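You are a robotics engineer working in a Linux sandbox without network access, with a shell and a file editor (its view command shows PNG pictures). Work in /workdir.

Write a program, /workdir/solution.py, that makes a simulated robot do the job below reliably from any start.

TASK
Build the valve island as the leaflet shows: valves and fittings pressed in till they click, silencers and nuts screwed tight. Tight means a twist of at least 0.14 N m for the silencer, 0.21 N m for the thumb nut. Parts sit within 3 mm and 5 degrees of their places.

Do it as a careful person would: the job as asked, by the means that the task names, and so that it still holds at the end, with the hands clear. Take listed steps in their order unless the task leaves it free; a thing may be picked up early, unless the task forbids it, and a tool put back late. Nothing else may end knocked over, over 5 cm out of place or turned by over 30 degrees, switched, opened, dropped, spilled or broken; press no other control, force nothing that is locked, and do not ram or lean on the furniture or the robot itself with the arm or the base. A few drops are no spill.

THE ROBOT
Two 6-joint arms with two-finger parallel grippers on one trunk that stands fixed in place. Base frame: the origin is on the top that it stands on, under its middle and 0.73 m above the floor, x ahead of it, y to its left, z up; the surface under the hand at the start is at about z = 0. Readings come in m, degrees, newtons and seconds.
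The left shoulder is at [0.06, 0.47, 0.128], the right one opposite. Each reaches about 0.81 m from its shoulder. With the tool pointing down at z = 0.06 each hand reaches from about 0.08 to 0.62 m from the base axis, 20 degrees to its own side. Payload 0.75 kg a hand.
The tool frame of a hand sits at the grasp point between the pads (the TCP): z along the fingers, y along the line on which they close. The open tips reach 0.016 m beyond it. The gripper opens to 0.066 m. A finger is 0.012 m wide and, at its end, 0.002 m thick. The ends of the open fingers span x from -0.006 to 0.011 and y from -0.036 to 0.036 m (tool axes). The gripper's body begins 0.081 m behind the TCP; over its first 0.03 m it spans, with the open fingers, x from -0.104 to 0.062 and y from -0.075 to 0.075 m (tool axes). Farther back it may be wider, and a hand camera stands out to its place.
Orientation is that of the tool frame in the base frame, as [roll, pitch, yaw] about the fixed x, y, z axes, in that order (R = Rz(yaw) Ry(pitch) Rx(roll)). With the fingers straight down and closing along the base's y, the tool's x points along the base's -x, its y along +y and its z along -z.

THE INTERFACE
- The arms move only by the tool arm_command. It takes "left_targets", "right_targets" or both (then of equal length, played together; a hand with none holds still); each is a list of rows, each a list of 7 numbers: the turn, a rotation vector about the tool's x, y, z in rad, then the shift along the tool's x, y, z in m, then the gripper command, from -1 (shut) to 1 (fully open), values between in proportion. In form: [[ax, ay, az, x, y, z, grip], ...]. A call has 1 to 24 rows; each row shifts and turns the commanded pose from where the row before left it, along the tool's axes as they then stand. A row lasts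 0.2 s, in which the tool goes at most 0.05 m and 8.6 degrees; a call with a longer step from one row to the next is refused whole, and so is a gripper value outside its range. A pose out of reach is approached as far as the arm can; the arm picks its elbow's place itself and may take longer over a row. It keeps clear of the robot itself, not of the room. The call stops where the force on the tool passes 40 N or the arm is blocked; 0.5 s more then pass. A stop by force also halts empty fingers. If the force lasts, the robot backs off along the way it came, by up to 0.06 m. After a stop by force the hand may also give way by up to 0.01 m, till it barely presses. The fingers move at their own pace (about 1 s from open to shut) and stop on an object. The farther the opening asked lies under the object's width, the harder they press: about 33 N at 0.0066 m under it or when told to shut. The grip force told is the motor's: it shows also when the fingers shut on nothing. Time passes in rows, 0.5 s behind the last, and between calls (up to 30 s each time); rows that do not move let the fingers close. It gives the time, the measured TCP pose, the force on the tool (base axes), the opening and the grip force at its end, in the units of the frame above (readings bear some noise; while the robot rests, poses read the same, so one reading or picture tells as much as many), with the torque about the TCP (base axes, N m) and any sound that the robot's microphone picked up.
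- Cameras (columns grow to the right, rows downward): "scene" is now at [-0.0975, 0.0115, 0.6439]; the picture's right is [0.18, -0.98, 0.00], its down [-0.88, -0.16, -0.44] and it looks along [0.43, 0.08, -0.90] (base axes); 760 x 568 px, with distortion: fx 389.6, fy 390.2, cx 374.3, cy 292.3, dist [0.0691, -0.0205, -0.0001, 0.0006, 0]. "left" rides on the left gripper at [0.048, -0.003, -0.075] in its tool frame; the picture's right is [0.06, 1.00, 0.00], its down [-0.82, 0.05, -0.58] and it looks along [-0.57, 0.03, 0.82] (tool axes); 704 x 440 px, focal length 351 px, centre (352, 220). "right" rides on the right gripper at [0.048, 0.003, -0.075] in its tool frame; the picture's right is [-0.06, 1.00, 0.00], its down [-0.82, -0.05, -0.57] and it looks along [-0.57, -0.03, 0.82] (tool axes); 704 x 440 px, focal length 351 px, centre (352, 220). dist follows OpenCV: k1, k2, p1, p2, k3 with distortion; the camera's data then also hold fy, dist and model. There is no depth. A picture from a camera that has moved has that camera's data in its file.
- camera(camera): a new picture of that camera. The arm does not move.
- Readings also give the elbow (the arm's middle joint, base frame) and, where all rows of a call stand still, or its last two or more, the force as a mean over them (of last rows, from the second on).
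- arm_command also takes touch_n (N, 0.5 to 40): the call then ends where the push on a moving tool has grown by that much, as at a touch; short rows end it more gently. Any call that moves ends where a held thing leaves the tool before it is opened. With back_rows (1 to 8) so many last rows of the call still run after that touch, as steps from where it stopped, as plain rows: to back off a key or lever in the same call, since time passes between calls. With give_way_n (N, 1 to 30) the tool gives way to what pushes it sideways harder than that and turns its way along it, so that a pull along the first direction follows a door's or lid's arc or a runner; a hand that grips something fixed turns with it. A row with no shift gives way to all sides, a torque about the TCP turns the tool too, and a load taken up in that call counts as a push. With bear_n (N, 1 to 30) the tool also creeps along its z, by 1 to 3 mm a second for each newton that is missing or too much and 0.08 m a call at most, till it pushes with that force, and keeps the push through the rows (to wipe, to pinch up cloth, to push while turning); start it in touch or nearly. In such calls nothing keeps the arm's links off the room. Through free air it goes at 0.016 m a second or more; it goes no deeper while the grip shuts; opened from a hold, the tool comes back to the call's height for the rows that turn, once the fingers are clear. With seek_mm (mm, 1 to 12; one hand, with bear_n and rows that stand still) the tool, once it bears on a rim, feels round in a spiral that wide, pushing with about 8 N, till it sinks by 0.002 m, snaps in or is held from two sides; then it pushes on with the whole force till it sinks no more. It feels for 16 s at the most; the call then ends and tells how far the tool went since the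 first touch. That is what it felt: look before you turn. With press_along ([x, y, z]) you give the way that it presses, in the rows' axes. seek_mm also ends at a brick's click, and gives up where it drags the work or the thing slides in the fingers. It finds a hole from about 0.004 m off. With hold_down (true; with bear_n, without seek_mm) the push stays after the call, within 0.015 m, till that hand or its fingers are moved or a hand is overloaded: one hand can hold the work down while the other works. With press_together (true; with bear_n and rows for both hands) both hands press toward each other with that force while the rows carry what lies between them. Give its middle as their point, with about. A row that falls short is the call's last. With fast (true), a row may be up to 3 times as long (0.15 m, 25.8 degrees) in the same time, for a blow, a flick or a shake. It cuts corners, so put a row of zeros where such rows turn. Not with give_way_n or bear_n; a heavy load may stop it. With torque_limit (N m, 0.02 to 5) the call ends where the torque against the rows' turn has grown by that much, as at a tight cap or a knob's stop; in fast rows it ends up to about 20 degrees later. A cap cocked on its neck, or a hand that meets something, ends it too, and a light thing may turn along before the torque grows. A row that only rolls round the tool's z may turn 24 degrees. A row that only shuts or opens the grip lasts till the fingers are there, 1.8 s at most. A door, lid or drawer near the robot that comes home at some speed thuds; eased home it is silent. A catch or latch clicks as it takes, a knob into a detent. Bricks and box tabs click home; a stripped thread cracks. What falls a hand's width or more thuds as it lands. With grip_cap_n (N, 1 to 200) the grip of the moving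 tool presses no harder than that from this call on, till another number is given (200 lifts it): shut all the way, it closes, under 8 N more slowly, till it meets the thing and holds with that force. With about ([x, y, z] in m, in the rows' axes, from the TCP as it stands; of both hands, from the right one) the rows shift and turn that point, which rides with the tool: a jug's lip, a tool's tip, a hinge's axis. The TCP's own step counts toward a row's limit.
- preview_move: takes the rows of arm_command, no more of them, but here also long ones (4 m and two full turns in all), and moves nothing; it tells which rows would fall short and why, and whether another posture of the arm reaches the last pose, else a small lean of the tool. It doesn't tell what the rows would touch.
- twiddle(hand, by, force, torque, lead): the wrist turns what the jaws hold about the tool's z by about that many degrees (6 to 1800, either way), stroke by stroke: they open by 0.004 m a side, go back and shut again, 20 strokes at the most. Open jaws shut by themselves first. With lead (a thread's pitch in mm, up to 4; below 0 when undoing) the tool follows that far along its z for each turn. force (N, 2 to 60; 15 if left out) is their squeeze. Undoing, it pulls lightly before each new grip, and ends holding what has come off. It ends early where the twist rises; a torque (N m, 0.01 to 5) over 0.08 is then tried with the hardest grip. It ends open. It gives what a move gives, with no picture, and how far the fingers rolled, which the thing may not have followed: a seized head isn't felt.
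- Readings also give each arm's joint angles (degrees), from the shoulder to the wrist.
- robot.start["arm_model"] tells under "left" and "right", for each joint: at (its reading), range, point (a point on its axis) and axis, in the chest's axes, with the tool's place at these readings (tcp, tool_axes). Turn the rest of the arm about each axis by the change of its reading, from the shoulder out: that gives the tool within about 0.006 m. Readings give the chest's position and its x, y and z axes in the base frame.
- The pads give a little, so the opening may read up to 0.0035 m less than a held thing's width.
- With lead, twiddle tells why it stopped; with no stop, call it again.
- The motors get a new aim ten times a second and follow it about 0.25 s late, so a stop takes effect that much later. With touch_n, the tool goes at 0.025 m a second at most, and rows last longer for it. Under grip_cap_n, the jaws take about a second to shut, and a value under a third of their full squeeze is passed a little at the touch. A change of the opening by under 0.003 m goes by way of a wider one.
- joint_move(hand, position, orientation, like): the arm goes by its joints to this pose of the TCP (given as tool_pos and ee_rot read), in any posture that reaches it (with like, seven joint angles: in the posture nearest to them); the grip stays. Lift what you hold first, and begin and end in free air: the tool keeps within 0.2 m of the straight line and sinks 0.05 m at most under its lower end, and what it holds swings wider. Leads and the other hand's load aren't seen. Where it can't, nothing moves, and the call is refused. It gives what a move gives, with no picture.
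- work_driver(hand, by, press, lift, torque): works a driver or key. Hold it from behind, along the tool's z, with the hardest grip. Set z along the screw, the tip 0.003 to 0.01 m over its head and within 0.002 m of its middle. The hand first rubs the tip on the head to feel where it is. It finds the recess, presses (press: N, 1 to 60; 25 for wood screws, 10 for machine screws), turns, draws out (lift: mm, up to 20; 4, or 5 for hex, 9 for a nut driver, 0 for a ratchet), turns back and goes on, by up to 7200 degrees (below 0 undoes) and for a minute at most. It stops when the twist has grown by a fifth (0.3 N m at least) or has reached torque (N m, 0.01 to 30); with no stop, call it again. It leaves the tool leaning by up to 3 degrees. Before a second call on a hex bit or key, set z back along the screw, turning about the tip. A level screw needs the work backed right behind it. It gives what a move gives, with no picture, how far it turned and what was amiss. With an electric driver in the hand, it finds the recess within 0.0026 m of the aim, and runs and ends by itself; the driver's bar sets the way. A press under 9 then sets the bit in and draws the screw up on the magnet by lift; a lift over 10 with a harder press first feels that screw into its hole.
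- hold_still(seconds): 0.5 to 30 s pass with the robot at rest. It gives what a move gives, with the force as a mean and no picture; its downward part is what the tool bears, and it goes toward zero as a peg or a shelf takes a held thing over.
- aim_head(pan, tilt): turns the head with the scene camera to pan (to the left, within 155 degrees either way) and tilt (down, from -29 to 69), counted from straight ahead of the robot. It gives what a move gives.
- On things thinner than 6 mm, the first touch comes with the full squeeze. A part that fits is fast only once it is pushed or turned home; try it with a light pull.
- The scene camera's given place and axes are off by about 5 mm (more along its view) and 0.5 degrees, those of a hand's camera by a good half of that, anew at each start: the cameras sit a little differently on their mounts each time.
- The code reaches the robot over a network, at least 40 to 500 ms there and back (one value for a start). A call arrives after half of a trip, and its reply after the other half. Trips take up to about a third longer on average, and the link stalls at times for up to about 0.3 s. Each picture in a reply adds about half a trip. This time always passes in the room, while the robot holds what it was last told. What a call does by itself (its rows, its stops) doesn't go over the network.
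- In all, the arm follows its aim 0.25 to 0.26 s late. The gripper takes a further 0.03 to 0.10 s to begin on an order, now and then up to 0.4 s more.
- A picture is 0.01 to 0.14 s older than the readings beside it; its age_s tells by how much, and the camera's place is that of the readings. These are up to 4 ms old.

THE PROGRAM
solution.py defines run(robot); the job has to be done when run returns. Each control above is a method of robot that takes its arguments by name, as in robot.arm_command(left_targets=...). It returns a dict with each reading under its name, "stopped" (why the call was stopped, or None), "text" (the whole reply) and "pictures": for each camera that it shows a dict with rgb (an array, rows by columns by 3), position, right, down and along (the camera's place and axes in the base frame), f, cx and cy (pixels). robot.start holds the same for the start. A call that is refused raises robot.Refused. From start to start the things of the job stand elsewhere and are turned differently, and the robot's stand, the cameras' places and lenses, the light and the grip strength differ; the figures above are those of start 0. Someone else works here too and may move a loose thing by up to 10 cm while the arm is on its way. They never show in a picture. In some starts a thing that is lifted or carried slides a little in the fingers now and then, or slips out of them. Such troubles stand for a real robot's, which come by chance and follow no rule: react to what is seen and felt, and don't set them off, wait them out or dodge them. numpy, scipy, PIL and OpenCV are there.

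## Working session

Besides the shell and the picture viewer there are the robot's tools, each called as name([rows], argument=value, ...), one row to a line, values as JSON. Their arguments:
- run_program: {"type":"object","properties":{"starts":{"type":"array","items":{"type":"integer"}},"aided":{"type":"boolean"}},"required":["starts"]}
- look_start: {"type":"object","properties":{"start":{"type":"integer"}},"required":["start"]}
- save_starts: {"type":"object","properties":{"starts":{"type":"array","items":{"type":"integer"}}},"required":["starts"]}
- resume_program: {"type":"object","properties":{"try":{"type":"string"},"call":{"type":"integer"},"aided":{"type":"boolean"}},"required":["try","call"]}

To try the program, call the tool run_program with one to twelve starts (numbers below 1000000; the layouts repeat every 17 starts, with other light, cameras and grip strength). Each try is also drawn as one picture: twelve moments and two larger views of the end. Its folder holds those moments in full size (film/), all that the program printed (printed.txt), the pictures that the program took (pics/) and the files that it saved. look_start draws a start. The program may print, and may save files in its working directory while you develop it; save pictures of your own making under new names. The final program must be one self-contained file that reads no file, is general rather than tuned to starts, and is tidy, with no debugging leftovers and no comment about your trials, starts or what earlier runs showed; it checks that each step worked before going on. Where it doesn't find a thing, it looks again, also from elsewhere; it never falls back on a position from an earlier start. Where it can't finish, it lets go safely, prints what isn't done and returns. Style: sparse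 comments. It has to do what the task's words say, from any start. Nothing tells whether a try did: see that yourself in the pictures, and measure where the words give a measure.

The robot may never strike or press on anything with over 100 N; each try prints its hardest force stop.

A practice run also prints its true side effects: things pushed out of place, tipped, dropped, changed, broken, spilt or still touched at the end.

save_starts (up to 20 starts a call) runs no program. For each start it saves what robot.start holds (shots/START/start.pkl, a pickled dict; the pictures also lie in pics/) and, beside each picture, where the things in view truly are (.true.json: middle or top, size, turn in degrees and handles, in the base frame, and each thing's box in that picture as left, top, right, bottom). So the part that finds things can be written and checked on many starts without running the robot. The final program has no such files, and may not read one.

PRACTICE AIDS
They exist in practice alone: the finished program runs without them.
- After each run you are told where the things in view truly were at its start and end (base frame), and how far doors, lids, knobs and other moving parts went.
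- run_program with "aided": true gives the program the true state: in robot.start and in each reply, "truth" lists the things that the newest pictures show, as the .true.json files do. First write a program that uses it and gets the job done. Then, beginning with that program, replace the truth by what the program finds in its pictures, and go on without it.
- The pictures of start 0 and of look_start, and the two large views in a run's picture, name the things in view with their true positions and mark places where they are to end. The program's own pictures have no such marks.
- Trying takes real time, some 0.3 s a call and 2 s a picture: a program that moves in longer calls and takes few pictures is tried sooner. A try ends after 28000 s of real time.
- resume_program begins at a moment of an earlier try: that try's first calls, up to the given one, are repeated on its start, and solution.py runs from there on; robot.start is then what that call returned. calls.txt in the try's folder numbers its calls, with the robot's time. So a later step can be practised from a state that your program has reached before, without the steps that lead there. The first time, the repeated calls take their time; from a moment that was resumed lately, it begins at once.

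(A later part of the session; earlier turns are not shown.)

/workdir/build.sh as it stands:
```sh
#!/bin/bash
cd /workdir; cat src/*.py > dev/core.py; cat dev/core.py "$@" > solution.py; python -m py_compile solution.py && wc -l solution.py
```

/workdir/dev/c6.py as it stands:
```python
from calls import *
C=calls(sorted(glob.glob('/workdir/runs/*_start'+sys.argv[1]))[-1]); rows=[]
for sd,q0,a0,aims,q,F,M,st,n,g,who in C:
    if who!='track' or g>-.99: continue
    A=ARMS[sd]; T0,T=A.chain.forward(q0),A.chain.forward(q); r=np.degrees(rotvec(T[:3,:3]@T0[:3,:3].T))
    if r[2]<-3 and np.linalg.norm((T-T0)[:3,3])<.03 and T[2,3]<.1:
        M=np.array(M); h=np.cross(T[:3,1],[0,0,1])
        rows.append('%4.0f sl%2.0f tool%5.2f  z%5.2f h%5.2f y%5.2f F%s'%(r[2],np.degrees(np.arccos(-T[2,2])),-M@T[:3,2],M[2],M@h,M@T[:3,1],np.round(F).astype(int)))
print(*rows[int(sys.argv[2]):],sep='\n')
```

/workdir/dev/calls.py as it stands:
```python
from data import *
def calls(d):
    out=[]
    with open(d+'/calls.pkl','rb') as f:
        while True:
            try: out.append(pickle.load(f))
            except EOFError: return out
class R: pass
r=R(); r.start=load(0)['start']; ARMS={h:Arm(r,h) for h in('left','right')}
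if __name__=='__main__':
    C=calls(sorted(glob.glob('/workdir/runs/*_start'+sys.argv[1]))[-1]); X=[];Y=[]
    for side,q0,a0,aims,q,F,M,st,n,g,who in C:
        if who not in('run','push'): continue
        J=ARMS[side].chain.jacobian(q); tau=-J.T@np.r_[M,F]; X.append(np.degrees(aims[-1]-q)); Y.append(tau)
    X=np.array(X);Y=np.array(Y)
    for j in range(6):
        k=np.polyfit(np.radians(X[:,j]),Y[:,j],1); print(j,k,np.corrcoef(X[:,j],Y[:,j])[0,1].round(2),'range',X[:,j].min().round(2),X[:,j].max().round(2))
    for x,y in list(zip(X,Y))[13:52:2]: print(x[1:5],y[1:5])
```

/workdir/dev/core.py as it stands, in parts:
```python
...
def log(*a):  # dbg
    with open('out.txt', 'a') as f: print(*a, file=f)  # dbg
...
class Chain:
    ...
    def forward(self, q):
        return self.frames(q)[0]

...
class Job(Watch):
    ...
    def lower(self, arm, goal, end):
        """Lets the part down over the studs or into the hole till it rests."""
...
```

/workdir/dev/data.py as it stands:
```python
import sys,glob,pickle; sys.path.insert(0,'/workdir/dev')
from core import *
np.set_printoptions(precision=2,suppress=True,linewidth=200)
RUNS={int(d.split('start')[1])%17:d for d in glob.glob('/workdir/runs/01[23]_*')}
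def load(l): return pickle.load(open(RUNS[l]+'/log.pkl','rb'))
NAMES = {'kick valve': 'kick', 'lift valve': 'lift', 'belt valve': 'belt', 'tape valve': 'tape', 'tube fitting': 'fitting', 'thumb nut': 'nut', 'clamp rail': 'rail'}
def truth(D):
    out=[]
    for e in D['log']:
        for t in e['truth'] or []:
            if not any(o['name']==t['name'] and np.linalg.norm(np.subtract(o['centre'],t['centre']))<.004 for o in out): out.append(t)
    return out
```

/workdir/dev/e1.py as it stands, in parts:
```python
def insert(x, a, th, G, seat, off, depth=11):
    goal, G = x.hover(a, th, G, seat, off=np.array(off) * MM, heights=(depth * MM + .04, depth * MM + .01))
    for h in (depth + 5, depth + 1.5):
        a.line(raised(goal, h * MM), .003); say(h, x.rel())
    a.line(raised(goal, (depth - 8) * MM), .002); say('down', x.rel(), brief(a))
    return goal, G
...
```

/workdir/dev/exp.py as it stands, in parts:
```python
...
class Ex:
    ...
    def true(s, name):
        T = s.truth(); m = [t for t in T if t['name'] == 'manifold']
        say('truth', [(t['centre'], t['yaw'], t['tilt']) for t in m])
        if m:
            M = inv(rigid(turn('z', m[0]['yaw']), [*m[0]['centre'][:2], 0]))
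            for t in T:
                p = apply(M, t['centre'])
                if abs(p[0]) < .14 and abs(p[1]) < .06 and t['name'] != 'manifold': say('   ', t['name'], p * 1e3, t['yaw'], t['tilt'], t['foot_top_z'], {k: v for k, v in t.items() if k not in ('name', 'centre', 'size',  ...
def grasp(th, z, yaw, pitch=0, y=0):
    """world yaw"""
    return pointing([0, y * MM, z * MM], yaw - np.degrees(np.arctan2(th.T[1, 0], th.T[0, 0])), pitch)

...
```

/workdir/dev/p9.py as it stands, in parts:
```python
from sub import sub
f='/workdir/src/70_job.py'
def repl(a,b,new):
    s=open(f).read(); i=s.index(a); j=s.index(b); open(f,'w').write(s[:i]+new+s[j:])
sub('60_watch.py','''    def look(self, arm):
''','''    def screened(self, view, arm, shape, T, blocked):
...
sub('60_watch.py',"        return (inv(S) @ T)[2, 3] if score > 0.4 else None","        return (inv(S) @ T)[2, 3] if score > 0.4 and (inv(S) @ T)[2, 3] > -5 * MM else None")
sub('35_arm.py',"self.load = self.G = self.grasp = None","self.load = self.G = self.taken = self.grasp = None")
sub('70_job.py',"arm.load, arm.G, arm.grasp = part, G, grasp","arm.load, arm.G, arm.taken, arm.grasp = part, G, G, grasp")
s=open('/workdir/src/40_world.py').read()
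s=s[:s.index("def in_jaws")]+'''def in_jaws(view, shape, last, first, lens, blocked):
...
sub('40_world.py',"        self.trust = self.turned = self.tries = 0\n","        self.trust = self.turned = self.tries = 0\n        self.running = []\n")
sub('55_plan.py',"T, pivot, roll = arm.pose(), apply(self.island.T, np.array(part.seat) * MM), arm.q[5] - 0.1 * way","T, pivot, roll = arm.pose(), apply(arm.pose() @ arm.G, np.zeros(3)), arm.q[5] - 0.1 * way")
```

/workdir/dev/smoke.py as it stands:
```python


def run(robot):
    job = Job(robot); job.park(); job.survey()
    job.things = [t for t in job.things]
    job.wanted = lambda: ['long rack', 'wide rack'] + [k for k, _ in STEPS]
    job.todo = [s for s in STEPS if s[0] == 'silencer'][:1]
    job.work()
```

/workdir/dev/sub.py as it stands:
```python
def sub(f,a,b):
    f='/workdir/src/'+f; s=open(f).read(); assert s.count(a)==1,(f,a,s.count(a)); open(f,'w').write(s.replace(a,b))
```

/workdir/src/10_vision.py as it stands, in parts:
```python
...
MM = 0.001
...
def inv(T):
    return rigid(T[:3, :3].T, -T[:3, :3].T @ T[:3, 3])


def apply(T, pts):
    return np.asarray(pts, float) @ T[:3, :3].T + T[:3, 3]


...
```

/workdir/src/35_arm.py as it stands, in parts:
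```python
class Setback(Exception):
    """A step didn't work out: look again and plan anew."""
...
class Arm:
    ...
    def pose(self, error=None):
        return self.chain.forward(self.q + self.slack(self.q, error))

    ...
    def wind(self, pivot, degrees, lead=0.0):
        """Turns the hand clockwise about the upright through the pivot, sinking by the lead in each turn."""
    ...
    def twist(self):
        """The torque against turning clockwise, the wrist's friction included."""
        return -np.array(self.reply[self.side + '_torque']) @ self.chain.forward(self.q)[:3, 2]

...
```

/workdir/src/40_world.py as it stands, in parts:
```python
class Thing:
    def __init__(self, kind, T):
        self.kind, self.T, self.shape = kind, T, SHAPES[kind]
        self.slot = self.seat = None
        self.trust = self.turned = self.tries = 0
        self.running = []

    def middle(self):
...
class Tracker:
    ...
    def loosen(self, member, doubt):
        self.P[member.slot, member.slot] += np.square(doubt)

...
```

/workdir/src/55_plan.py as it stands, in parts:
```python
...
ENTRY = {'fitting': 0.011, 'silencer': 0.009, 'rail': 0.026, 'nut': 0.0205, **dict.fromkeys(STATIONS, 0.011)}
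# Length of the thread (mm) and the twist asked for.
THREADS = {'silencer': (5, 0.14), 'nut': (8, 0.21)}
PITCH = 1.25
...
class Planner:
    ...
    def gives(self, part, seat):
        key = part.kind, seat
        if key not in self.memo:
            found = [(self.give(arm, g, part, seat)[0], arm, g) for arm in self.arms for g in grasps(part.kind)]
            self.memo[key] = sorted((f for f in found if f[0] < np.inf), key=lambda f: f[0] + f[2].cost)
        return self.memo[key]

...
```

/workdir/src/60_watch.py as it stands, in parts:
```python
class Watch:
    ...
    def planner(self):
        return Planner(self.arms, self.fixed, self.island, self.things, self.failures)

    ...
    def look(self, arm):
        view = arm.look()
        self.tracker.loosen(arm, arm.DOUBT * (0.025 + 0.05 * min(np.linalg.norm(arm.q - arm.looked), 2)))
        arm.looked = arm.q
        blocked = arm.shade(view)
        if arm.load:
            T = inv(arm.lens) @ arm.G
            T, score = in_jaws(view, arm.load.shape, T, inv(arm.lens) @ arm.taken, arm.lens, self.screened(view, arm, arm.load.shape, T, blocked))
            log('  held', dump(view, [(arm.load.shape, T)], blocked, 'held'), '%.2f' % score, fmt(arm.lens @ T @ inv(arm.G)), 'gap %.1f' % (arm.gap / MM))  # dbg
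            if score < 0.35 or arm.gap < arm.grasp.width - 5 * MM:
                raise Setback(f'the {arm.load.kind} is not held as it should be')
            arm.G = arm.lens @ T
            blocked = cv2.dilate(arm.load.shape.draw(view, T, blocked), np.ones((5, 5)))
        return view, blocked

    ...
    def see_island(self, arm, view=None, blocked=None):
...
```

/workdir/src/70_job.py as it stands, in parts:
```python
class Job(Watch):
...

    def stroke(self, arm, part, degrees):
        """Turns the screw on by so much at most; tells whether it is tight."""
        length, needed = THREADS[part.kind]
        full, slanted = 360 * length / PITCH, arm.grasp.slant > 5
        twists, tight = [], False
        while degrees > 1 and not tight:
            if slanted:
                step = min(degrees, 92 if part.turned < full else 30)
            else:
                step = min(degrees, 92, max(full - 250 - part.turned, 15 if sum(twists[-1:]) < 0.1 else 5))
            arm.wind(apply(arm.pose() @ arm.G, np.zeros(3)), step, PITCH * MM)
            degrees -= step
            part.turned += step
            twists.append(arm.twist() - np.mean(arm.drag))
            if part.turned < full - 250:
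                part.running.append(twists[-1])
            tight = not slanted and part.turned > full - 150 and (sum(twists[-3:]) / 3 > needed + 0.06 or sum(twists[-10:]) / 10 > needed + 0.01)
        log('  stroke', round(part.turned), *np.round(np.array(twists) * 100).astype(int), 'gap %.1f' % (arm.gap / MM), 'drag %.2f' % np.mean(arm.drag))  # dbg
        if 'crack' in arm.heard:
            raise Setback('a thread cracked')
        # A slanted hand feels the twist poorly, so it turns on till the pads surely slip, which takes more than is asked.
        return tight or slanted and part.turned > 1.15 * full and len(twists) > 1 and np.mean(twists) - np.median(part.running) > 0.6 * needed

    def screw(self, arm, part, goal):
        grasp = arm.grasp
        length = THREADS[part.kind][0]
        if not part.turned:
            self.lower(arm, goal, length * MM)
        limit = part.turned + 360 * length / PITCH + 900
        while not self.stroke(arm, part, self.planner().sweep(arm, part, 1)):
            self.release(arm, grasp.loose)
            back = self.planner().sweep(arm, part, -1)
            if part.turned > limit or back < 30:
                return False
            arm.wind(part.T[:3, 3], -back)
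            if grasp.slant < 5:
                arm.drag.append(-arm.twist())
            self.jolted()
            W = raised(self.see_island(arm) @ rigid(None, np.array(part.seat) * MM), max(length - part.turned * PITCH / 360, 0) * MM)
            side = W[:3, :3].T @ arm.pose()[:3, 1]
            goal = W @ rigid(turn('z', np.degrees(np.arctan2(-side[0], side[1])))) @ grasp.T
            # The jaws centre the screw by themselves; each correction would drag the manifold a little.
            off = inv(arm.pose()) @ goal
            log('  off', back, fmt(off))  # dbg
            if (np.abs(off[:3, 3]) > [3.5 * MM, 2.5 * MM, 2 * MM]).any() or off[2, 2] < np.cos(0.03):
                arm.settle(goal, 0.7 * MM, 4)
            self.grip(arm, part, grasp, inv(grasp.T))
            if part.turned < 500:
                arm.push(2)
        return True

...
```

```bash
cd /workdir/dev && python c6.py 68 0 | tail -50; grep -h stroke ../runs/019_start68/out.txt | tail; ls ../runs | tail -30; grep -h "stroke" ../runs/018_start5[12]/out.txt | cut -c1-200 | tail -70
```

```text
 -91 sl29 tool 0.07  z 0.09 h-0.02 y 0.14 F[-2 -3  0]
 -28 sl30 tool-0.05  z 0.08 h-0.24 y-0.17 F[ 1 -4 -2]
 -92 sl32 tool 0.15  z 0.10 h 0.13 y-0.05 F[-3  4  3]
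 -93 sl28 tool-0.08  z 0.05 h-0.28 y 0.13 F[ 3 -7  4]
 -91 sl28 tool 0.15  z 0.14 h 0.05 y-0.09 F[-3 -4  2]
 -24 sl29 tool-0.05  z 0.06 h-0.21 y-0.12 F[-3 -4  3]
 -92 sl30 tool-0.09  z 0.08 h-0.34 y 0.09 F[ 5 -8  1]
 -92 sl29 tool 0.02  z 0.11 h-0.16 y 0.13 F[  3 -10   1]
 -41 sl30 tool-0.08  z 0.05 h-0.25 y-0.08 F[  4 -10   0]
 -92 sl32 tool-0.02  z 0.11 h-0.22 y-0.05 F[-4  4  3]
 -92 sl28 tool-0.03  z 0.12 h-0.28 y-0.10 F[ 3 -7  1]
 -92 sl27 tool 0.08  z 0.11 h-0.04 y-0.05 F[-2 -6  2]
 -24 sl28 tool-0.10  z 0.01 h-0.23 y-0.13 F[-2 -5  2]
 -92 sl31 tool-0.06  z 0.14 h-0.34 y-0.17 F[-3  3  1]
 -93 sl27 tool-0.00  z 0.08 h-0.15 y-0.10 F[  4 -12   2]
 -92 sl26 tool-0.09  z 0.06 h-0.33 y-0.03 F[-2 -8  1]
 -24 sl27 tool-0.04  z 0.08 h-0.25 y 0.07 F[-3 -5  2]
 -91 sl30 tool-0.02  z 0.16 h-0.32 y-0.12 F[ 0  0 -2]
 -92 sl25 tool 0.15  z 0.24 h-0.17 y 0.10 F[  5 -13   1]
 -91 sl24 tool 0.27  z 0.35 h-0.11 y-0.05 F[  5 -11   0]
 -25 sl26 tool 0.19  z 0.33 h-0.25 y-0.06 F[  3 -11   0]
 -14 sl 3 tool 0.45  z 0.45 h 0.03 y-0.06 F[ 0 -1  3]
  -5 sl 3 tool 0.41  z 0.41 h 0.08 y-0.02 F[ 0 -1  2]
  stroke 120 0 -12 gap 22.5 drag 0.07
  stroke 420 8 -15 8 -12 gap 22.4 drag 0.07
  stroke 645 -16 -5 -15 gap 22.5 drag 0.07
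  stroke 945 -9 -10 1 -17 gap 22.4 drag 0.07
  stroke 1245 -13 -7 -16 -11 gap 22.5 drag 0.07
  stroke 1545 -9 8 20 12 gap 17.7 drag 0.07
  stroke 1565 38 34 gap 22.6 drag 0.07
012_start21
012_start22
012_start23
012_start24
012_start25
013_start27
013_start28
013_start29
013_start30
013_start31
013_start32
013_start33
013_start43
014_start9
015_start35
015_start37
015_start38
015_start39
015_start40
015_start42
015_start44
015_start45
015_start46
015_start48
015_start49
015_start50
016_start49
018_start51
018_start52
019_start68
  stroke 600 8 4 4 8 gap 22.6 drag 0.06 [ 0.9  -0.21 -1.  ]
  stroke 900 0 0 7 3 gap 22.6 drag 0.07 [ 0.92 -0.86 -0.93]
  stroke 1200 4 1 0 5 5 gap 22.6 drag 0.07 [ 0.31 -1.89 -0.62]
  stroke 1450 3 2 5 2 1 -2 3 0 0 4 8 8 1 7 6 18 22 29 gap 22.4 drag 0.07 [ 0.12  0.17 -0.71]
  stroke 300 -1 5 8 3 gap 24.4 drag 0.07 [-0.55 -0.38 -1.53]
  stroke 600 0 -1 1 7 gap 22.6 drag 0.07 [-0.31 -0.3  -1.31]
  stroke 900 8 -1 5 9 gap 22.6 drag 0.07 [-1.1  -0.79 -0.82]
  stroke 1200 4 4 4 5 3 gap 22.6 drag 0.07 [-1.56 -0.5  -0.69]
  stroke 1450 3 3 5 -3 2 1 3 6 7 1 3 1 2 1 8 25 25 30 gap 22.6 drag 0.07 [-0.76 -1.13 -0.38]
  stroke 300 2 -4 4 4 gap 26.5 drag 0.07 [-1.51 -0.58 -1.12]
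  stroke 585 1 3 0 3 gap 26.5 drag 0.06 [-1.61 -1.29 -1.12]
  stroke 885 5 9 7 10 gap 26.8 drag 0.06 [-3.33  0.12 -0.48]
  stroke 1185 5 0 9 3 gap 26.5 drag 0.06 [-0.82 -0.9  -0.61]
  stroke 1485 5 5 4 7 gap 26.5 drag 0.06 [-1.22 -0.66 -0.74]
  stroke 1785 4 3 3 6 gap 26.8 drag 0.06 [-3.14  0.14 -0.9 ]
  stroke 2085 0 3 4 8 6 11 gap 26.5 drag 0.06 [-0.72 -0.58 -0.63]
  stroke 2295 5 8 6 7 9 2 7 11 5 11 4 9 12 11 6 24 28 35 gap 26.8 drag 0.06 [-4.23 -1.57 -0.52]
  stroke 300 6 4 6 8 gap 26.5 drag 0.07 [ 0.73 -4.09 -1.  ]
  stroke 600 11 8 4 4 4 gap 26.5 drag 0.07 [ 1.69 -3.35 -0.88]
  stroke 900 3 1 6 3 gap 26.8 drag 0.07 [-1.77 -3.31 -0.74]
  stroke 1200 1 5 3 9 gap 26.5 drag 0.07 [-0.67 -0.07 -0.13]
  stroke 1500 9 3 4 1 gap 26.5 drag 0.07 [ 1.14 -2.69 -0.39]
  stroke 1800 3 1 8 5 gap 26.8 drag 0.07 [ 1.41 -2.62 -1.03]
  stroke 2100 4 5 10 13 10 5 14 10 6 gap 26.5 drag 0.07 [-0.11  0.12 -0.68]
  stroke 2210 8 16 12 16 16 15 17 22 11 24 21 21 26 17 26 27 26 31 gap 26.5 drag 0.07 [-0.35 -0.51 -0.28]
  stroke 300 1 0 3 0 gap 22.2 drag 0.07 [ 1.43 -1.19 -0.79]
  stroke 600 5 3 3 4 gap 22.6 drag 0.07 [ 1.55 -1.49 -0.87]
  stroke 900 2 1 -1 0 gap 22.6 drag 0.07 [-1.17  0.02 -0.66]
  stroke 1200 0 0 5 0 3 gap 22.6 drag 0.06 [ 1.24 -4.06 -0.63]
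  stroke 1450 1 2 -1 -1 3 2 -1 2 2 1 6 1 -3 3 8 22 18 26 gap 22.6 drag 0.06 [-0.39  0.01 -0.79]
  stroke 300 1 2 5 6 gap 22.6 drag 0.07 [-2.3  -0.39 -1.37]
  stroke 600 4 3 6 4 gap 22.6 drag 0.05 [-1.99 -0.89 -0.98]
  stroke 900 0 8 6 6 gap 22.2 drag 0.05 [-0.49 -0.32 -0.92]
  stroke 1200 3 9 9 6 8 gap 22.6 drag 0.05 [-0.73  0.11 -0.78]
  stroke 1435 3 4 5 4 6 2 5 5 6 3 6 2 7 4 20 26 30 gap 22.6 drag 0.05 [-1.3   0.91 -0.75]
  stroke 285 0 5 5 10 gap 26.6 drag 0.06 [ 0.95 -0.46 -1.34]
  stroke 585 3 3 -1 3 gap 26.3 drag 0.07 [ 1.4  -2.44 -1.39]
  stroke 885 -1 2 3 3 gap 26.6 drag 0.07 [-2.73 -2.43 -0.47]
  stroke 1185 0 4 1 -3 gap 27.0 drag 0.07 [-0.35 -0.88 -0.84]
  stroke 1485 -1 3 3 4 gap 26.6 drag 0.07 [ 0.77 -1.06 -0.51]
  stroke 1785 3 -1 4 -2 gap 26.6 drag 0.07 [-1.17 -2.2  -0.3 ]
  stroke 2085 5 1 2 3 5 1 gap 26.6 drag 0.06 [ 0.56 -1.33 -0.9 ]
  stroke 2300 4 3 3 1 -2 1 3 3 5 -1 5 9 20 20 24 26 33 gap 26.3 drag 0.06 [ 1.73 -0.19 -0.68]
  stroke 45 -4 gap 26.6 drag 0.06 [0.08 0.41 1.07]
  stroke 105 4 gap 26.6 drag 0.06 [-2.85  2.83  1.77]
  stroke 180 -1 gap 26.6 drag 0.06 [-1.4   1.82  2.48]
  stroke 255 -8 gap 26.6 drag 0.05 [-2.68  2.68  2.07]
  stroke 345 -11 gap 26.6 drag 0.05 [-2.07  2.57  2.3 ]
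  stroke 420 -10 gap 26.6 drag 0.05 [-2.3   2.1   2.55]
  stroke 510 -8 gap 27.0 drag 0.05 [-3.17  3.76  2.53]
  stroke 600 -7 gap 26.6 drag 0.05 [-5.48  5.53  2.47]
  stroke 690 -9 gap 26.6 drag 0.05 [-2.81  3.69  2.54]
  stroke 780 -4 gap 26.6 drag 0.05 [-3.3   3.91  2.85]
  stroke 855 -6 gap 26.6 drag 0.05 [-2.47  2.41  2.82]
  stroke 945 6 gap 26.6 drag 0.05 [-3.5   3.92  2.78]
  stroke 1020 -2 gap 26.6 drag 0.05 [-0.05  1.36  2.89]
  stroke 1095 -2 gap 26.6 drag 0.05 [-0.12  1.94  2.61]
  stroke 1170 -8 gap 26.3 drag 0.05 [-4.41  3.51  2.55]
  stroke 1245 -4 gap 26.6 drag 0.05 [-1.83  1.98  2.7 ]
  stroke 1335 -6 gap 26.6 drag 0.04 [-2.68  3.5   2.33]
  stroke 1425 -12 gap 26.6 drag 0.04 [-0.19  0.31  2.68]
  stroke 1500 0 gap 26.3 drag 0.04 [-2.72  3.54  2.57]
  stroke 1605 17 1 -16 gap 24.4 drag 0.04 [-1.85  2.5   3.33]
  stroke 1710 -3 -13 gap 26.6 drag 0.04 [-5.37  5.46  2.97]
  stroke 1800 -3 gap 26.6 drag 0.04 [0.45 0.51 2.81]
  stroke 1890 2 gap 26.3 drag 0.04 [-1.32  2.75  2.34]
  stroke 1995 17 28 34 11 gap 25.2 drag 0.04 [-5.61  5.62  2.53]
  stroke 2100 -5 3 0 9 -6 gap 25.9 drag 0.04 [-5.78  5.79  1.9 ]
  stroke 2205 -9 2 7 8 10 16 24 21 13 18 20 gap 26.6 drag 0.04 [-0.05 -1.59  2.51]
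  stroke 2235 14 25 26 37 gap 26.6 drag 0.04 [-2.07  0.16  0.37]
```

```bash
cd /workdir/dev && python c6.py 52 0 | tail -62; cat s9.py
```

```text
 -15 sl 5 tool 0.07  z 0.06 h-0.07 y-0.02 F[ 0  0 -2]
 -15 sl 5 tool 0.09  z 0.08 h-0.14 y 0.00 F[ 2  1 -1]
 -15 sl 5 tool 0.09  z 0.08 h-0.25 y-0.02 F[ 2  1 -1]
 -15 sl 5 tool 0.11  z 0.10 h-0.30 y-0.04 F[2 3 0]
 -15 sl 5 tool 0.05  z 0.04 h-0.21 y-0.19 F[2 1 0]
 -15 sl 5 tool 0.11  z 0.10 h-0.16 y-0.21 F[ 0  0 -1]
 -15 sl 5 tool 0.15  z 0.14 h-0.07 y-0.17 F[2 0 0]
 -15 sl 5 tool 0.26  z 0.25 h 0.10 y-0.14 F[ 2  2 -1]
  -5 sl 5 tool 0.26  z 0.25 h 0.18 y 0.02 F[ 3  1 -1]
  -5 sl 5 tool 0.30  z 0.29 h 0.13 y-0.08 F[3 2 1]
  -5 sl 5 tool 0.32  z 0.31 h 0.11 y-0.01 F[2 3 0]
  -5 sl 5 tool 0.39  z 0.39 h 0.05 y-0.04 F[1 0 0]
 -45 sl21 tool 0.03  z 0.10 h 0.21 y-0.06 F[-5 -8  0]
 -59 sl27 tool 0.09  z 0.10 h 0.01 y-0.12 F[-4 -6  0]
 -75 sl27 tool 0.04  z 0.13 h 0.17 y-0.09 F[-4 -8  0]
 -75 sl27 tool-0.02  z 0.09 h 0.23 y-0.07 F[-6 -9  0]
 -89 sl26 tool-0.05  z 0.06 h 0.23 y 0.04 F[-4 -9  0]
 -75 sl28 tool-0.03  z 0.09 h 0.24 y 0.07 F[-1 -6  0]
 -89 sl26 tool-0.02  z 0.09 h 0.23 y 0.10 F[ -7 -10   2]
 -89 sl25 tool-0.01  z 0.11 h 0.28 y-0.10 F[-6 -9  0]
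 -89 sl25 tool-0.03  z 0.08 h 0.25 y-0.04 F[-4 -7  1]
 -89 sl25 tool 0.02  z 0.11 h 0.19 y 0.10 F[-4 -5  0]
 -74 sl27 tool-0.01  z 0.09 h 0.22 y-0.21 F[-3 -7  0]
 -89 sl26 tool 0.10  z 0.17 h 0.13 y-0.08 F[-4 -7  0]
 -75 sl27 tool 0.02  z 0.10 h 0.13 y 0.06 F[-3 -8  0]
 -74 sl27 tool 0.03  z 0.08 h 0.11 y-0.10 F[-5 -8  0]
 -74 sl26 tool-0.03  z 0.08 h 0.22 y 0.08 F[-5 -9  0]
 -74 sl27 tool 0.01  z 0.09 h 0.18 y-0.08 F[-4 -8  0]
 -89 sl25 tool-0.01  z 0.11 h 0.24 y 0.12 F[-12 -15   3]
 -89 sl26 tool-0.06  z 0.04 h 0.22 y-0.01 F[ -6 -12   2]
 -74 sl26 tool 0.04  z 0.10 h 0.13 y-0.08 F[-4 -7  0]
 -92 sl27 tool 0.19  z 0.13 h-0.16 y-0.02 F[-2 -6 -1]
  -5 sl26 tool 0.05  z 0.12 h 0.15 y-0.14 F[-3 -8  0]
  -8 sl25 tool-0.10  z 0.10 h 0.46 y-0.07 F[ -8 -12   1]
 -92 sl27 tool 0.02  z 0.08 h 0.12 y 0.01 F[-3 -4  1]
 -13 sl25 tool-0.07  z 0.07 h 0.32 y-0.00 F[-5 -8  1]
 -90 sl27 tool 0.02  z 0.11 h 0.19 y-0.10 F[-3 -8  0]
 -90 sl27 tool 0.06  z 0.11 h 0.07 y 0.15 F[ -7 -10   2]
 -91 sl26 tool 0.19  z 0.22 h 0.05 y-0.29 F[-3 -4 -1]
  -4 sl26 tool 0.29  z 0.23 h-0.17 y-0.12 F[ 0 -4  0]
  -5 sl25 tool 0.34  z 0.25 h-0.26 y-0.09 F[-2 -3  0]
  -3 sl25 tool 0.14  z 0.20 h 0.10 y 0.03 F[-4 -8  0]
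 -57 sl29 tool-0.00  z 0.10 h 0.19 y-0.01 F[-3 -4 -1]
 -15 sl27 tool 0.07  z 0.16 h 0.19 y-0.18 F[-3 -4  0]
 -14 sl26 tool 0.04  z 0.17 h 0.28 y-0.13 F[-4 -7  0]
 -14 sl25 tool 0.12  z 0.23 h 0.23 y-0.13 F[-3 -7  0]
  -3 sl25 tool-0.01  z 0.18 h 0.41 y-0.03 F[-5 -7  0]
 -15 sl35 tool-0.04  z 0.14 h 0.27 y 0.03 F[13 11  0]
 -15 sl33 tool 0.06  z 0.17 h 0.17 y-0.08 F[11 11  0]
 -15 sl32 tool 0.11  z 0.23 h 0.18 y-0.00 F[11 11  1]
 -15 sl30 tool 0.11  z 0.23 h 0.21 y-0.16 F[-2 -4  1]
 -15 sl28 tool 0.13  z 0.26 h 0.20 y 0.04 F[-2 -7  0]
  -5 sl28 tool 0.18  z 0.29 h 0.16 y 0.00 F[-2 -8  0]
  -5 sl28 tool 0.25  z 0.33 h 0.10 y-0.12 F[-2 -6 -1]
  -5 sl27 tool 0.22  z 0.31 h 0.12 y 0.11 F[-4 -8  0]
  -5 sl26 tool 0.16  z 0.32 h 0.29 y 0.01 F[ -5 -11  -1]
  -5 sl26 tool 0.20  z 0.35 h 0.27 y 0.00 F[ -6 -13   0]
  -5 sl26 tool 0.22  z 0.35 h 0.23 y 0.07 F[ -6 -14   1]
 -15 sl34 tool 0.16  z 0.25 h 0.08 y 0.07 F[8 7 1]
  -5 sl34 tool 0.26  z 0.36 h 0.06 y 0.06 F[8 6 2]
  -5 sl33 tool 0.27  z 0.41 h 0.14 y 0.06 F[8 7 1]
  -5 sl33 tool 0.36  z 0.46 h 0.04 y 0.07 F[8 5 2]
from data import *
import core,time
class R: pass
N2={**NAMES,'valve rack':'long rack','fittings rack':'wide rack'}
def setup(l):
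    D=load(l); T=truth(D); r=R(); r.start=D['start']; arms=[Arm(r,h) for h in('left','right')]
    v=View(D['log'][0]['pic']); th=[]
    for t in T:
        k=N2.get(t['name'],t['name'])
        if k=='leaflet': L=rigid(turn('z',t['yaw']+90),[*t['centre'][:2],0])@rigid(None,[-.096,0,0])
        elif k=='manifold': isl=Thing(k,rigid(turn('z',t['yaw']),[*t['centre'][:2],0]))
        elif k in SHAPES:
            if t['tilt']<10: th.append(Thing(k,rigid(turn('z',t['yaw']),[*t['centre'][:2],0])))
            else: th+=[x for x in Scan(v,v.read,np.zeros((v.h,v.w),np.uint8)).find([k]*(2 if k=='silencer' else 1)+['rail'],lambda p:0) if x.kind==k and x.T[2,2]<.9]
    return arms,fixtures(arms)+[apply(L, block(z * np.tan(LEAN) - 8, 195, -215, 215, 0, z + 15)) for z in range(0, 260, 15)],isl,th
def simulate(arms,fixed,isl,th):
    todo=list(STEPS); parts=[(SHAPES['manifold'],np.eye(4))]; out=[]; last=[None]
    core.log=lambda *a:last.__setitem__(0,a)
    for it in range(30):
        if not todo: break
        now=[s for s in todo if s[0]==todo[0][0] or s[0] in STATIONS]
        P=Planner(arms,fixed,isl,th,[]); m=P.next_move(now)
        if m is None: out.append('STUCK %s'%now); break
        part,arm,g,T,seat=m; tag='%s%s%s'%(part.kind[:3],arm.side[0].upper(),last[0][0][5:])+('/%d'%g.slant if g.slant>1 else '')+('x' if part.kind in STATIONS and g.width<.03 else '')+'s'*(g.cost>.4)
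        if seat:
            if part.kind in THREADS: tag+='(%d)'%P.give(arm,g,part,seat)[2]
            todo.remove((part.kind,seat)); th.remove(part); parts.append((part.shape,rigid(None,np.array(seat)*MM))); isl.shape=joined(parts)
        else:
            part.T=P.set_down(arm,g,part,[s for k,s in now if k==part.kind])[1]@inv(g.T); tag+='>TABLE'
        out.append(tag)
    return out
if __name__=='__main__':
  for l in map(int,sys.argv[1:]):
    t=time.time(); print(l,*simulate(*setup(l)),'%.0fs'%(time.time()-t),flush=True)
```

```bash
cd /workdir/runs && for d in 01[2-8]_*; do [ -f $d/out.txt ] && awk -v d=$d '/stroke/{p=l; l=$0} /DONE nut/{n++; sub(/gap.*/,"",l); sub(/gap.*/,"",p); print d, n, p, "|", l}' $d/out.txt; done | cut -c1-210
```

```text
014_start9 1   stroke 2700 [-0.    0.01  0.03  0.08  0.02  0.03  0.03  0.07  0.    0.03 -0.   -0.02  0.06  0.02  0.05  0.07  0.08  0.1   0.11  0.08  0.14  0.2 ]  |   stroke 2725 [0.21 0.31 0.34] 
014_start9 2   stroke 2400 [ 0.02  0.01 -0.01  0.07 -0.02  0.01  0.01 -0.01  0.04  0.07  0.01  0.01  0.    0.03  0.08  0.05  0.06  0.07  0.08  0.07]  |   stroke 2555 [0.09 0.08 0.1  0.1  0.09 0.08 0.08 0.11 0.0
015_start40 1   stroke 2100 3 -2 7 7 7 4 4  |   stroke 2295 9 6 10 7 2 2 -1 2 3 3 4 6 8 27 27 
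015_start40 2   stroke 2340 4 1 -1 4 3 3 4 6 4 5 -1 2 6 7 1 7 6 9 7 9 12 10  |   stroke 2430 6 10 14 16 14 17 17 22 23 22 22 24 25 26 
015_start42 1   stroke 2400 6 12 4 6 5 1 3 7 0 4 5 9 5 9 8 5 8 10 9 11 7 4 4  |   stroke 2610 5 11 9 6 5 6 2 4 9 6 13 8 13 9 14 18 19 23 29 25 26 31 
015_start42 2   stroke 2160 7 2 6 6 3 10 8 6 9  |   stroke 2245 13 5 8 18 17 18 17 21 24 25 37 
015_start44 1   stroke 2100 3 3 3 7 3 2 7  |   stroke 2400 4 6 6 3 4 6 4 5 6 4 0 0 3 7 4 10 8 12 9 12 20 20 23 25 36 27 
015_start44 2   stroke 2100 4 9 9 11 10 14 17 12 15 15 12 12 15 13  |   stroke 2175 14 17 18 19 15 21 22 21 23 24 22 25 26 
015_start48 1   stroke 2100 3 5 4 3 9 8 8  |   stroke 2370 4 7 5 1 5 7 7 3 3 8 6 3 2 5 6 10 12 13 18 23 27 30 
015_start49 1   stroke 2565 7 3 4 3 4 0 3 3 3 1 2 -2 -1 1 6 0 4 3 4  |   stroke 2735 8 7 -5 4 7 0 7 9 11 14 19 22 24 24 30 39 
015_start49 2   stroke 2295 5 9 5 8 9 11 16 13 10 18 15 23 21 26 24 24 30  |   stroke 2315 41 45 
018_start51 1   stroke 2085 0 3 4 8 6 11  |   stroke 2295 5 8 6 7 9 2 7 11 5 11 4 9 12 11 6 24 28 35 
018_start51 2   stroke 2100 4 5 10 13 10 5 14 10 6  |   stroke 2210 8 16 12 16 16 15 17 22 11 24 21 21 26 17 26 27 26 31 
018_start52 1   stroke 2085 5 1 2 3 5 1  |   stroke 2300 4 3 3 1 -2 1 3 3 5 -1 5 9 20 20 24 26 33 
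018_start52 2   stroke 2205 -9 2 7 8 10 16 24 21 13 18 20  |   stroke 2235 14 25 26 37 
```

```bash
cd /workdir/runs && tail -32 018_start51/calls.txt | cut -c1-220; ls 018_start51 | head -20; python - <<'E'
import json,glob
f=glob.glob('/workdir/shots/0/pics/*scene*.true.json')[0]
d=json.load(open(f)); 
for t in (d if isinstance(d,list) else d.get('things',d)): 
    if 'nut' in t['name'] or 'rail' in t['name']: print(t)
E
```

```text
987 1873.0 s arm_command
988 1873.9 s arm_command
989 1875.0 s arm_command
990 1876.4 s arm_command
991 1877.6 s arm_command
992 1881.2 s arm_command
993 1881.5 s camera
994 1883.4 s arm_command
995 1884.4 s arm_command
996 1885.5 s arm_command
997 1886.5 s arm_command
998 1887.5 s arm_command
999 1888.5 s arm_command
1000 1889.5 s arm_command
1001 1890.5 s arm_command
1002 1891.6 s arm_command
1003 1892.8 s arm_command
1004 1893.8 s arm_command
1005 1894.8 s arm_command
1006 1895.8 s arm_command
1007 1896.8 s arm_command
1008 1897.9 s arm_command
1009 1899.0 s arm_command
1010 1900.1 s arm_command
1011 1901.1 s arm_command
1012 1902.2 s arm_command
1013 1903.5 s arm_command
1014 1904.8 s arm_command
1015 1907.0 s arm_command
1016 1907.2 s camera
1017 1912.1 s arm_command
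1018 1915.7 s arm_command
calls.pkl
calls.txt
d001_manifold.jpg
d002_scan.jpg
d003_manifold.jpg
d004_manifold.jpg
d005_manifold.jpg
d006_kick.jpg
d007_kick.jpg
d008_kick.jpg
d009_kick.jpg
d010_held.jpg
d011_held.jpg
d012_manifold.jpg
d013_held.jpg
d014_manifold.jpg
d015_held.jpg
d016_manifold.jpg
d017_held.jpg
d018_manifold.jpg
{'name': 'clamp rail', 'centre': [0.141, 0.251, 0.015], 'size': [0.2, 0.022, 0.03], 'yaw': -113.0, 'tilt': 0, 'foot_top_z': [0.0, 0.03], 'box': [220, 276, 313, 341]}
{'name': 'thumb nut', 'centre': [0.198, -0.273, 0.014], 'size': [0.028, 0.028, 0.027], 'yaw': -90.0, 'tilt': 0, 'foot_top_z': [0.0, 0.027], 'box': [561, 314, 582, 332]}
{'name': 'thumb nut', 'centre': [0.119, 0.046, 0.014], 'size': [0.028, 0.028, 0.027], 'yaw': -33.0, 'tilt': 0, 'foot_top_z': [0.0, 0.027], 'box': [369, 326, 385, 344]}
```

```bash
cd /workdir && cat > solution.py <<'E'
import numpy as np
def run(robot):
    s = robot.start
    side = 'left' if s['left_finger_gap'] < 0.028 and s['left_grip_force'] > 5 else 'right'
    print(side, s['left_finger_gap'], s['right_finger_gap'], s[side + '_grip_force'], s[side + '_joint angles'])
    def truth():
        r = robot.camera(camera='scene'); r2 = robot.camera(camera=side)
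        T = {t['name'] + str(np.round(t['centre'][:2], 1)): t for t in (r.get('truth') or []) + (r2.get('truth') or [])}
        return [(t['name'][:9], t['yaw'], t['tilt'], t['foot_top_z'][0]) for k, t in sorted(T.items()) if t['name'] in ('thumb nut', 'clamp rail', 'manifold')]
    print(truth())
    for k in range(24):
        r = robot.arm_command(**{side + '_targets': [[0, 0, np.radians(5), 0, 0, 0, -1]]})
        print(5 * k + 5, r[side + '_torque'][2], r[side + '_joint angles'][-1], truth() if k % 2 else '', 'crack' in r['text'].lower())
        if 'crack' in r['text'].lower() or r[side + '_joint angles'][-1] > 170: break
E
```

```text
(no output)
```

resume_program(try="018_start51", call=1012, aided=true)

```text
start 51: the program ran to its end; ended at 1938 s after 50 calls; force stops 0; side effects: isle nut0 is still touched; picture: runs/020_start51/film.png
truly, at the start (base frame, m): manifold middle [0.271, 0.07, 0.038], turned -95.0 degrees; clamp rail middle [0.141, 0.251, 0.015], turned -113.0 degrees; kick valve middle [0.444, 0.191, 0.03], turned 28.0 degrees; lift valve middle [0.243, 0.377, 0.03], turned -45.0 degrees; belt valve middle [0.391, 0.016, 0.03], turned 30.0 degrees; tape valve middle [0.205, 0.455, 0.03], turned 31.0 degrees; tube fitting middle [0.363, 0.085, 0.016], turned 114.0 degrees; tube fitting middle [0.067, -0.063, 0.016], turned 29.0 degrees; tube fitting middle [0.42, -0.042, 0.016], turned 76.0 degrees; tube fitting middle [0.176, -0.151, 0.016], turned -72.0 degrees; silencer middle [0.271, -0.283, 0.026], turned 130.0 degrees; silencer middle [0.242, -0.146, 0.026], turned -66.0 degrees; thumb nut middle [0.198, -0.273, 0.014], turned -90.0 degrees; thumb nut middle [0.119, 0.046, 0.014], turned -33.0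 degrees; fittings rack middle [0.333, -0.246, 0.01], turned -93.0 degrees; valve rack middle [0.34, 0.33, 0.01], turned -90.0 degrees
truly, at the end (base frame, m): manifold middle [0.258, 0.065, 0.038], turned -96.0 degrees; clamp rail middle [0.288, 0.061, 0.065], turned -96.0 degrees; kick valve middle [0.277, 0.111, 0.042], turned -96.0 degrees; lift valve middle [0.273, 0.079, 0.042], turned -96.0 degrees; belt valve middle [0.27, 0.047, 0.043], turned -96.0 degrees; tape valve middle [0.267, 0.015, 0.043], turned -96.0 degrees; tube fitting middle [0.22, 0.052, 0.029], turned -41.0 degrees; tube fitting middle [0.224, 0.084, 0.029], turned -112.0 degrees; tube fitting middle [0.227, 0.116, 0.029], turned 146.0 degrees; tube fitting middle [0.217, 0.021, 0.029], turned 10.0 degrees; silencer middle [0.243, 0.179, 0.041], turned 53.0 degrees; silencer middle [0.22, -0.044, 0.041], turned 84.0 degrees; thumb nut middle [0.28, -0.026, 0.069], turned -6.0 degrees; thumb nut middle [0.298, 0.149, 0.069], turned -6.0 degrees; fittings rack middle [0.333, -0.246, 0.01], turned -93.0 degrees; leaflet middle [0.605, 0.012, 0.133], turned -86.0 degrees
right 0.0416 0.0265 27.9 [61.3, 28.9, 0.0, 74.8, 7.3, 75.5, -32.0]
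[('clamp rai', -96.0, 0, 0.05), ('manifold', -96.0, 0, 0.0), ('thumb nut', 18.0, 0, 0.056), ('thumb nut', -6.0, 0, 0.056)]
5 0.33 -26.9  False
10 0.38 -22.0 [('clamp rai', -96.0, 0, 0.05), ('manifold', -96.0, 0, 0.0), ('thumb nut', 8.0, 0, 0.056), ('thumb nut', -6.0, 0, 0.056)] False
15 0.42 -17.0  False
20 0.4 -11.9 [('clamp rai', -96.0, 0, 0.05), ('manifold', -96.0, 0, 0.0), ('thumb nut', -2.0, 0, 0.056), ('thumb nut', -6.0, 0, 0.056)] False
25 0.49 -7.3  False
30 0.52 -2.1 [('clamp rai', -96.0, 0, 0.05), ('manifold', -96.0, 0, 0.0), ('thumb nut', -6.0, 0, 0.056), ('thumb nut', -6.0, 0, 0.056)] False
35 0.36 3.1  False
40 0.44 7.8 [('clamp rai', -96.0, 0, 0.05), ('manifold', -96.0, 0, 0.0), ('thumb nut', -6.0, 0, 0.056), ('thumb nut', -6.0, 0, 0.056)] False
45 0.53 12.8  False
50 0.35 18.3 [('clamp rai', -96.0, 0, 0.05), ('manifold', -96.0, 0, 0.0), ('thumb nut', -6.0, 0, 0.056), ('thumb nut', -6.0, 0, 0.056)] False
55 0.46 23.2  False
60 0.47 28.0 [('clamp rai', -96.0, 0, 0.05), ('manifold', -96.0, 0, 0.0), ('thumb nut', -6.0, 0, 0.056), ('thumb nut', -6.0, 0, 0.056)] False
65 0.54 32.8  False
70 0.71 37.5 [('clamp rai', -96.0, 0, 0.05), ('manifold', -96.0, 0, 0.0), ('thumb nut', -6.0, 0, 0.056), ('thumb nut', -6.0, 0, 0.056)] False
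75 0.43 43.1  False
80 0.44 47.9 [('clamp rai', -96.0, 0, 0.05), ('manifold', -96.0, 0, 0.0), ('thumb nut', -6.0, 0, 0.056), ('thumb nut', -6.0, 0, 0.056)] False
85 0.4 52.9  False
90 0.54 57.7 [('clamp rai', -96.0, 0, 0.05), ('manifold', -96.0, 0, 0.0), ('thumb nut', -6.0, 0, 0.056), ('thumb nut', -6.0, 0, 0.056)] False
95 0.33 63.0  False
100 0.63 67.6 [('clamp rai', -96.0, 0, 0.05), ('manifold', -96.0, 0, 0.0), ('thumb nut', -6.0, 0, 0.056), ('thumb nut', -6.0, 0, 0.056)] False
105 0.11 73.6  False
110 0.15 78.2 [('clamp rai', -96.0, 0, 0.05), ('manifold', -96.0, 0, 0.0), ('thumb nut', -6.0, 0, 0.056), ('thumb nut', -6.0, 0, 0.056)] False
115 0.23 83.5  False
120 0.12 88.5 [('clamp rai', -96.0, 0, 0.05), ('manifold', -96.0, 0, 0.0), ('thumb nut', -6.0, 0, 0.056), ('thumb nut', -6.0, 0, 0.056)] False
```

```bash
cd /workdir && ./build.sh && cd dev && cat sub.py && sed -i "s|if part.kind in THREADS: tag+='(%d)'%P.give(arm,g,part,seat)\[2\]|if part.kind in THREADS: b=P.gives(part,seat)[0]; tag+='(%d)'%P.give(arm,g,part,seat)[2]+('[best %s/%d %d]'%(b[1].side[0],b[2].slant,P.give(b[1],b[2],part,seat)[2]) if g.slant>5 else '')|" s9.py && (timeout 550 python s9.py 1 6 10 | sed 's/kic.*fit[^ ]* //' > /tmp/a & timeout 550 python s9.py 12 16 0 | sed 's/kic.*fit[^ ]* //' > /tmp/b; wait; cat /tmp/a /tmp/b)
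```

```text
1764 solution.py
def sub(f,a,b):
    f='/workdir/src/'+f; s=open(f).read(); assert s.count(a)==1,(f,a,s.count(a)); open(f,'w').write(s.replace(a,b))
1 belL3.0/9xs tapL4.3>TABLE tapR1.5 lifL5.4>TABLE lifR2.6/9s silR1.0(300) silR3.9>TABLE silL1.0(300) raiL5.3>TABLE raiR2.2/9 nutR1.2(285) nutR7.2>TABLE nutL4.4/20(105)[best l/20 105] 30s
6 silL2.3/9(285)[best l/0 300] silL3.6/9(120)[best l/9 120] raiL1.3 nutL1.3(300) nutL4.1/20(195)[best l/0 300] 7s
10 silR1.0(300) silR4.4/20(90)[best l/0 300] raiL1.6 nutL1.1(300) nutR1.2(300) 12s
12 silR1.1(285) silR1.2(300) raiL1.5 nutR1.2(300) nutR5.1/20(105)[best r/0 300] 11s
16 tapL1.6 lifL1.6 silR3.1/9(135)[best l/0 300] silR4.3>TABLE silL1.5(300) raiL3.5/9 nutR1.2(300) nutR5.8/29(90)[best l/20 105] 35s
0 silR1.0(300) silR3.9>TABLE silL1.0(300) raiL1.5 nutL1.1(300) nutR1.4(300) 11s
```

```bash
cd /workdir/dev && grep -n "running\|THREADS" ../src/*.py | cut -c1-170 && cat > /tmp/e.py <<'E'
import sys; sys.path.insert(0,'/workdir/dev')
from sub import sub
import re
sub('35_arm.py', """        return -np.array(self.reply[self.side + '_torque']) @ self.chain.forward(self.q)[:3, 2]""",
"""        return self.reply[self.side + '_torque'][2]""")
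sub('55_plan.py', """# Length of the thread (mm) and the twist asked for.
THREADS = {'silencer': (5, 0.14), 'nut': (8, 0.21)}""",
"""# Length of the thread (mm) and the twist to end at. A nut rubs on the rail before it is home, so it is given more to spare.
THREADS = {'silencer': (5, 0.24), 'nut': (8, 0.41)}""")
sub('40_world.py', """        self.trust = self.turned = self.tries = 0
        self.running = []
""", """        self.trust = self.tries = self.turned = self.forced = 0
""")
s=open('/workdir/src/70_job.py').read()
a=s.index("    def stroke(self"); b=s.index("    def screw(self")
s=s[:a]+'''    def stroke(self, arm, part, degrees):
        """Turns the screw on by so much at most; tells whether it is tight."""
        length, firm = THREADS[part.kind]
        near, before = 360 * length / PITCH - 250, self.island.T
        twists, forced, tight = [0], part.forced, False
        while degrees > 1 and part.forced < forced + 60 and not tight:
            step = min(degrees, 92, max(near - part.turned, 15 if twists[-1] < 0.1 else 5))
            arm.wind(apply(arm.pose() @ arm.G, np.zeros(3)), step, PITCH * MM)
            if 'crack' in arm.heard:
                raise Setback('a thread cracked')
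            degrees -= step
            part.turned += step
            twists.append(arm.twist() - np.mean(arm.drag))
            if part.turned > near and twists[-1] > 0.55 * firm:
                part.forced += step
                self.tracker.loosen(self.island, [3 * MM, 3 * MM, 0.03])
                self.see_island(arm)
                # Pads that keep slipping, or a manifold that turns along, also tell that the screw is home.
                tight = np.mean(twists[-2:]) > firm or part.forced > 220 or (inv(before) @ self.island.T)[1, 0] < -0.1
        log('  stroke', round(part.turned), *np.round(np.array(twists[1:]) * 100).astype(int), 'gap %.1f' % (arm.gap / MM), 'drag %.2f' % np.mean(arm.drag), 'forced %d swing %.1f' % (part.forced, np.degrees((inv(before) @ self.island.T)[1, 0])))  # dbg
        return tight

'''+s[b:]
open('/workdir/src/70_job.py','w').write(s)
sub('70_job.py', """            if part.turned > limit or back < 30:
                return False
""", """            awkward = part.tries == 1 and part.turned > 500 and any(g.slant < grasp.slant - 12 for _, _, g in self.planner().gives(part, part.seat)[:1])
            if part.turned > limit or back < 30 or awkward:
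                return False
""")
sub('60_watch.py', """        if arm.load:
            T = inv(arm.lens) @ arm.G""", """        if arm.load and not arm.load.seat:
            T = inv(arm.lens) @ arm.G""")
E
python /tmp/e.py && cd .. && ./build.sh && grep -n "def screw" -A32 src/70_job.py | head -5; cat src/10_vision.py | sed -n 1,267p | grep -n "^def \|^class \|    def " 
```

```text
../src/40_world.py:8:        self.running = []
../src/55_plan.py:13:THREADS = {'silencer': (5, 0.14), 'nut': (8, 0.21)}
../src/55_plan.py:20:        self.wide, self.loose = min(width + spare, 0.066), min(width + (0.014 if kind in THREADS else 0.008), 0.066)
../src/55_plan.py:38:            ways = [(2 * (kind not in THREADS), bite, 16, 0.5 * k) for k, bite in enumerate(bites)]
../src/55_plan.py:93:        if grasp.kind in THREADS:
../src/70_job.py:233:        length, needed = THREADS[part.kind]
../src/70_job.py:246:                part.running.append(twists[-1])
../src/70_job.py:252:        return tight or slanted and part.turned > 1.15 * full and len(twists) > 1 and np.mean(twists) - np.median(part.running) > 0.6 * needed
../src/70_job.py:256:        length = THREADS[part.kind][0]
../src/70_job.py:308:        fast = self.screw(arm, part, goal) if part.kind in THREADS else self.lower(arm, goal, 0) if part.kind == 'rail' else self.press(arm, goal)
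../src/70_job.py:313:        if not fast or part.kind in (*THREADS, 'rail'):
../src/70_job.py:315:            if part.kind in THREADS:
1763 solution.py
253:    def screw(self, arm, part, goal):
254-        grasp = arm.grasp
255-        length = THREADS[part.kind][0]
256-        if not part.turned:
257-            self.lower(arm, goal, length * MM)
11:def rigid(R=None, p=(0, 0, 0)):
19:def turn(axis, degrees):
23:def inv(T):
27:def apply(T, pts):
31:def rotvec(R):
35:def twist(x):
39:def untwist(T):
43:def unit(v):
47:class View:
48:    def __init__(self, pic):
61:    def project(self, pts):
64:    def ray(self, uv):
68:    def ground(self, eye, uv, z=0.0):
72:    def sample(self, uv, img=None):
77:def block(x0, x1, y0, y1, z0, z1):
81:def lathe(profile, x=0, y=0, sides=36):
86:class Shape:
89:    def __init__(self, solids, holes=(), step=1.2 * MM):
118:    def hides(self, eye, pts, margin=-0.15 * MM):
129:    def edges(self, T):
138:    def draw(self, view, T, canvas, values=None, origin=(0, 0)):
148:def outline(view, shape, T, blocked=None):
167:def candidates(view, shape, idx, uv, normal, reach, blocked):
185:def fit(view, shape, T, prior, blocked=None, reach=(8, 4, 2)):
211:def shifted(view, T, uv_from, uv_to, spin=0.0, scale=1.0):
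219:def edge_maps(view, blocked):
233:def slide(view, shape, poses, radius, blocked):
253:def search(view, shape, T, radius, blocked=None, spins=(0,), scales=(1,), keep=3):
261:def masked(view, eye, solids):
```

```bash
cd /workdir && sed -i "s/\[:1\]/[:2]/" dev/smoke.py && ./build.sh dev/smoke.py
```

```text
1771 solution.py
```

run_program(starts=[85], aided=true)

```text
start 85: the program ran to its end; ended at 386 s after 255 calls; force stops 0; side effects: none; picture: runs/021_start85/film.png
truly, at the start (base frame, m): manifold middle [0.271, 0.07, 0.038], turned -95.0 degrees; clamp rail middle [0.141, 0.251, 0.015], turned -113.0 degrees; kick valve middle [0.444, 0.191, 0.03], turned 28.0 degrees; lift valve middle [0.243, 0.377, 0.03], turned -45.0 degrees; belt valve middle [0.391, 0.016, 0.03], turned 30.0 degrees; tape valve middle [0.205, 0.455, 0.03], turned 31.0 degrees; tube fitting middle [0.363, 0.085, 0.016], turned 114.0 degrees; tube fitting middle [0.067, -0.063, 0.016], turned 29.0 degrees; tube fitting middle [0.42, -0.042, 0.016], turned 76.0 degrees; tube fitting middle [0.176, -0.151, 0.016], turned -72.0 degrees; silencer middle [0.271, -0.283, 0.026], turned 130.0 degrees; silencer middle [0.242, -0.146, 0.026], turned -66.0 degrees; thumb nut middle [0.198, -0.273, 0.014], turned -90.0 degrees; thumb nut middle [0.119, 0.046, 0.014], turned -33.0 degrees; valve rack middle [0.34, 0.33, 0.01], turned -90.0 degrees; fittings rack middle [0.333, -0.246, 0.01], turned -93.0 degrees
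truly, at the end (base frame, m): manifold middle [0.27, 0.066, 0.038], turned -95.0 degrees; clamp rail middle [0.141, 0.251, 0.015], turned -113.0 degrees; kick valve middle [0.444, 0.191, 0.03], turned 28.0 degrees; lift valve middle [0.243, 0.377, 0.03], turned -45.0 degrees; belt valve middle [0.391, 0.016, 0.03], turned 30.0 degrees; tape valve middle [0.205, 0.455, 0.03], turned 31.0 degrees; tube fitting middle [0.363, 0.085, 0.016], turned 114.0 degrees; tube fitting middle [0.067, -0.063, 0.016], turned 29.0 degrees; tube fitting middle [0.42, -0.042, 0.016], turned 76.0 degrees; tube fitting middle [0.176, -0.151, 0.016], turned -72.0 degrees; silencer middle [0.253, 0.18, 0.041], turned 19.0 degrees; silencer middle [0.234, -0.043, 0.041], turned 83.0 degrees; thumb nut middle [0.198, -0.273, 0.014], turned -90.0 degrees; thumb nut middle [0.119, 0.046, 0.014], turned -33.0 degrees; valve rack middle [0.34, 0.33, 0.01], turned -90.0 degrees; leaflet middle [0.605, 0.012, 0.133], turned -86.0 degrees
```

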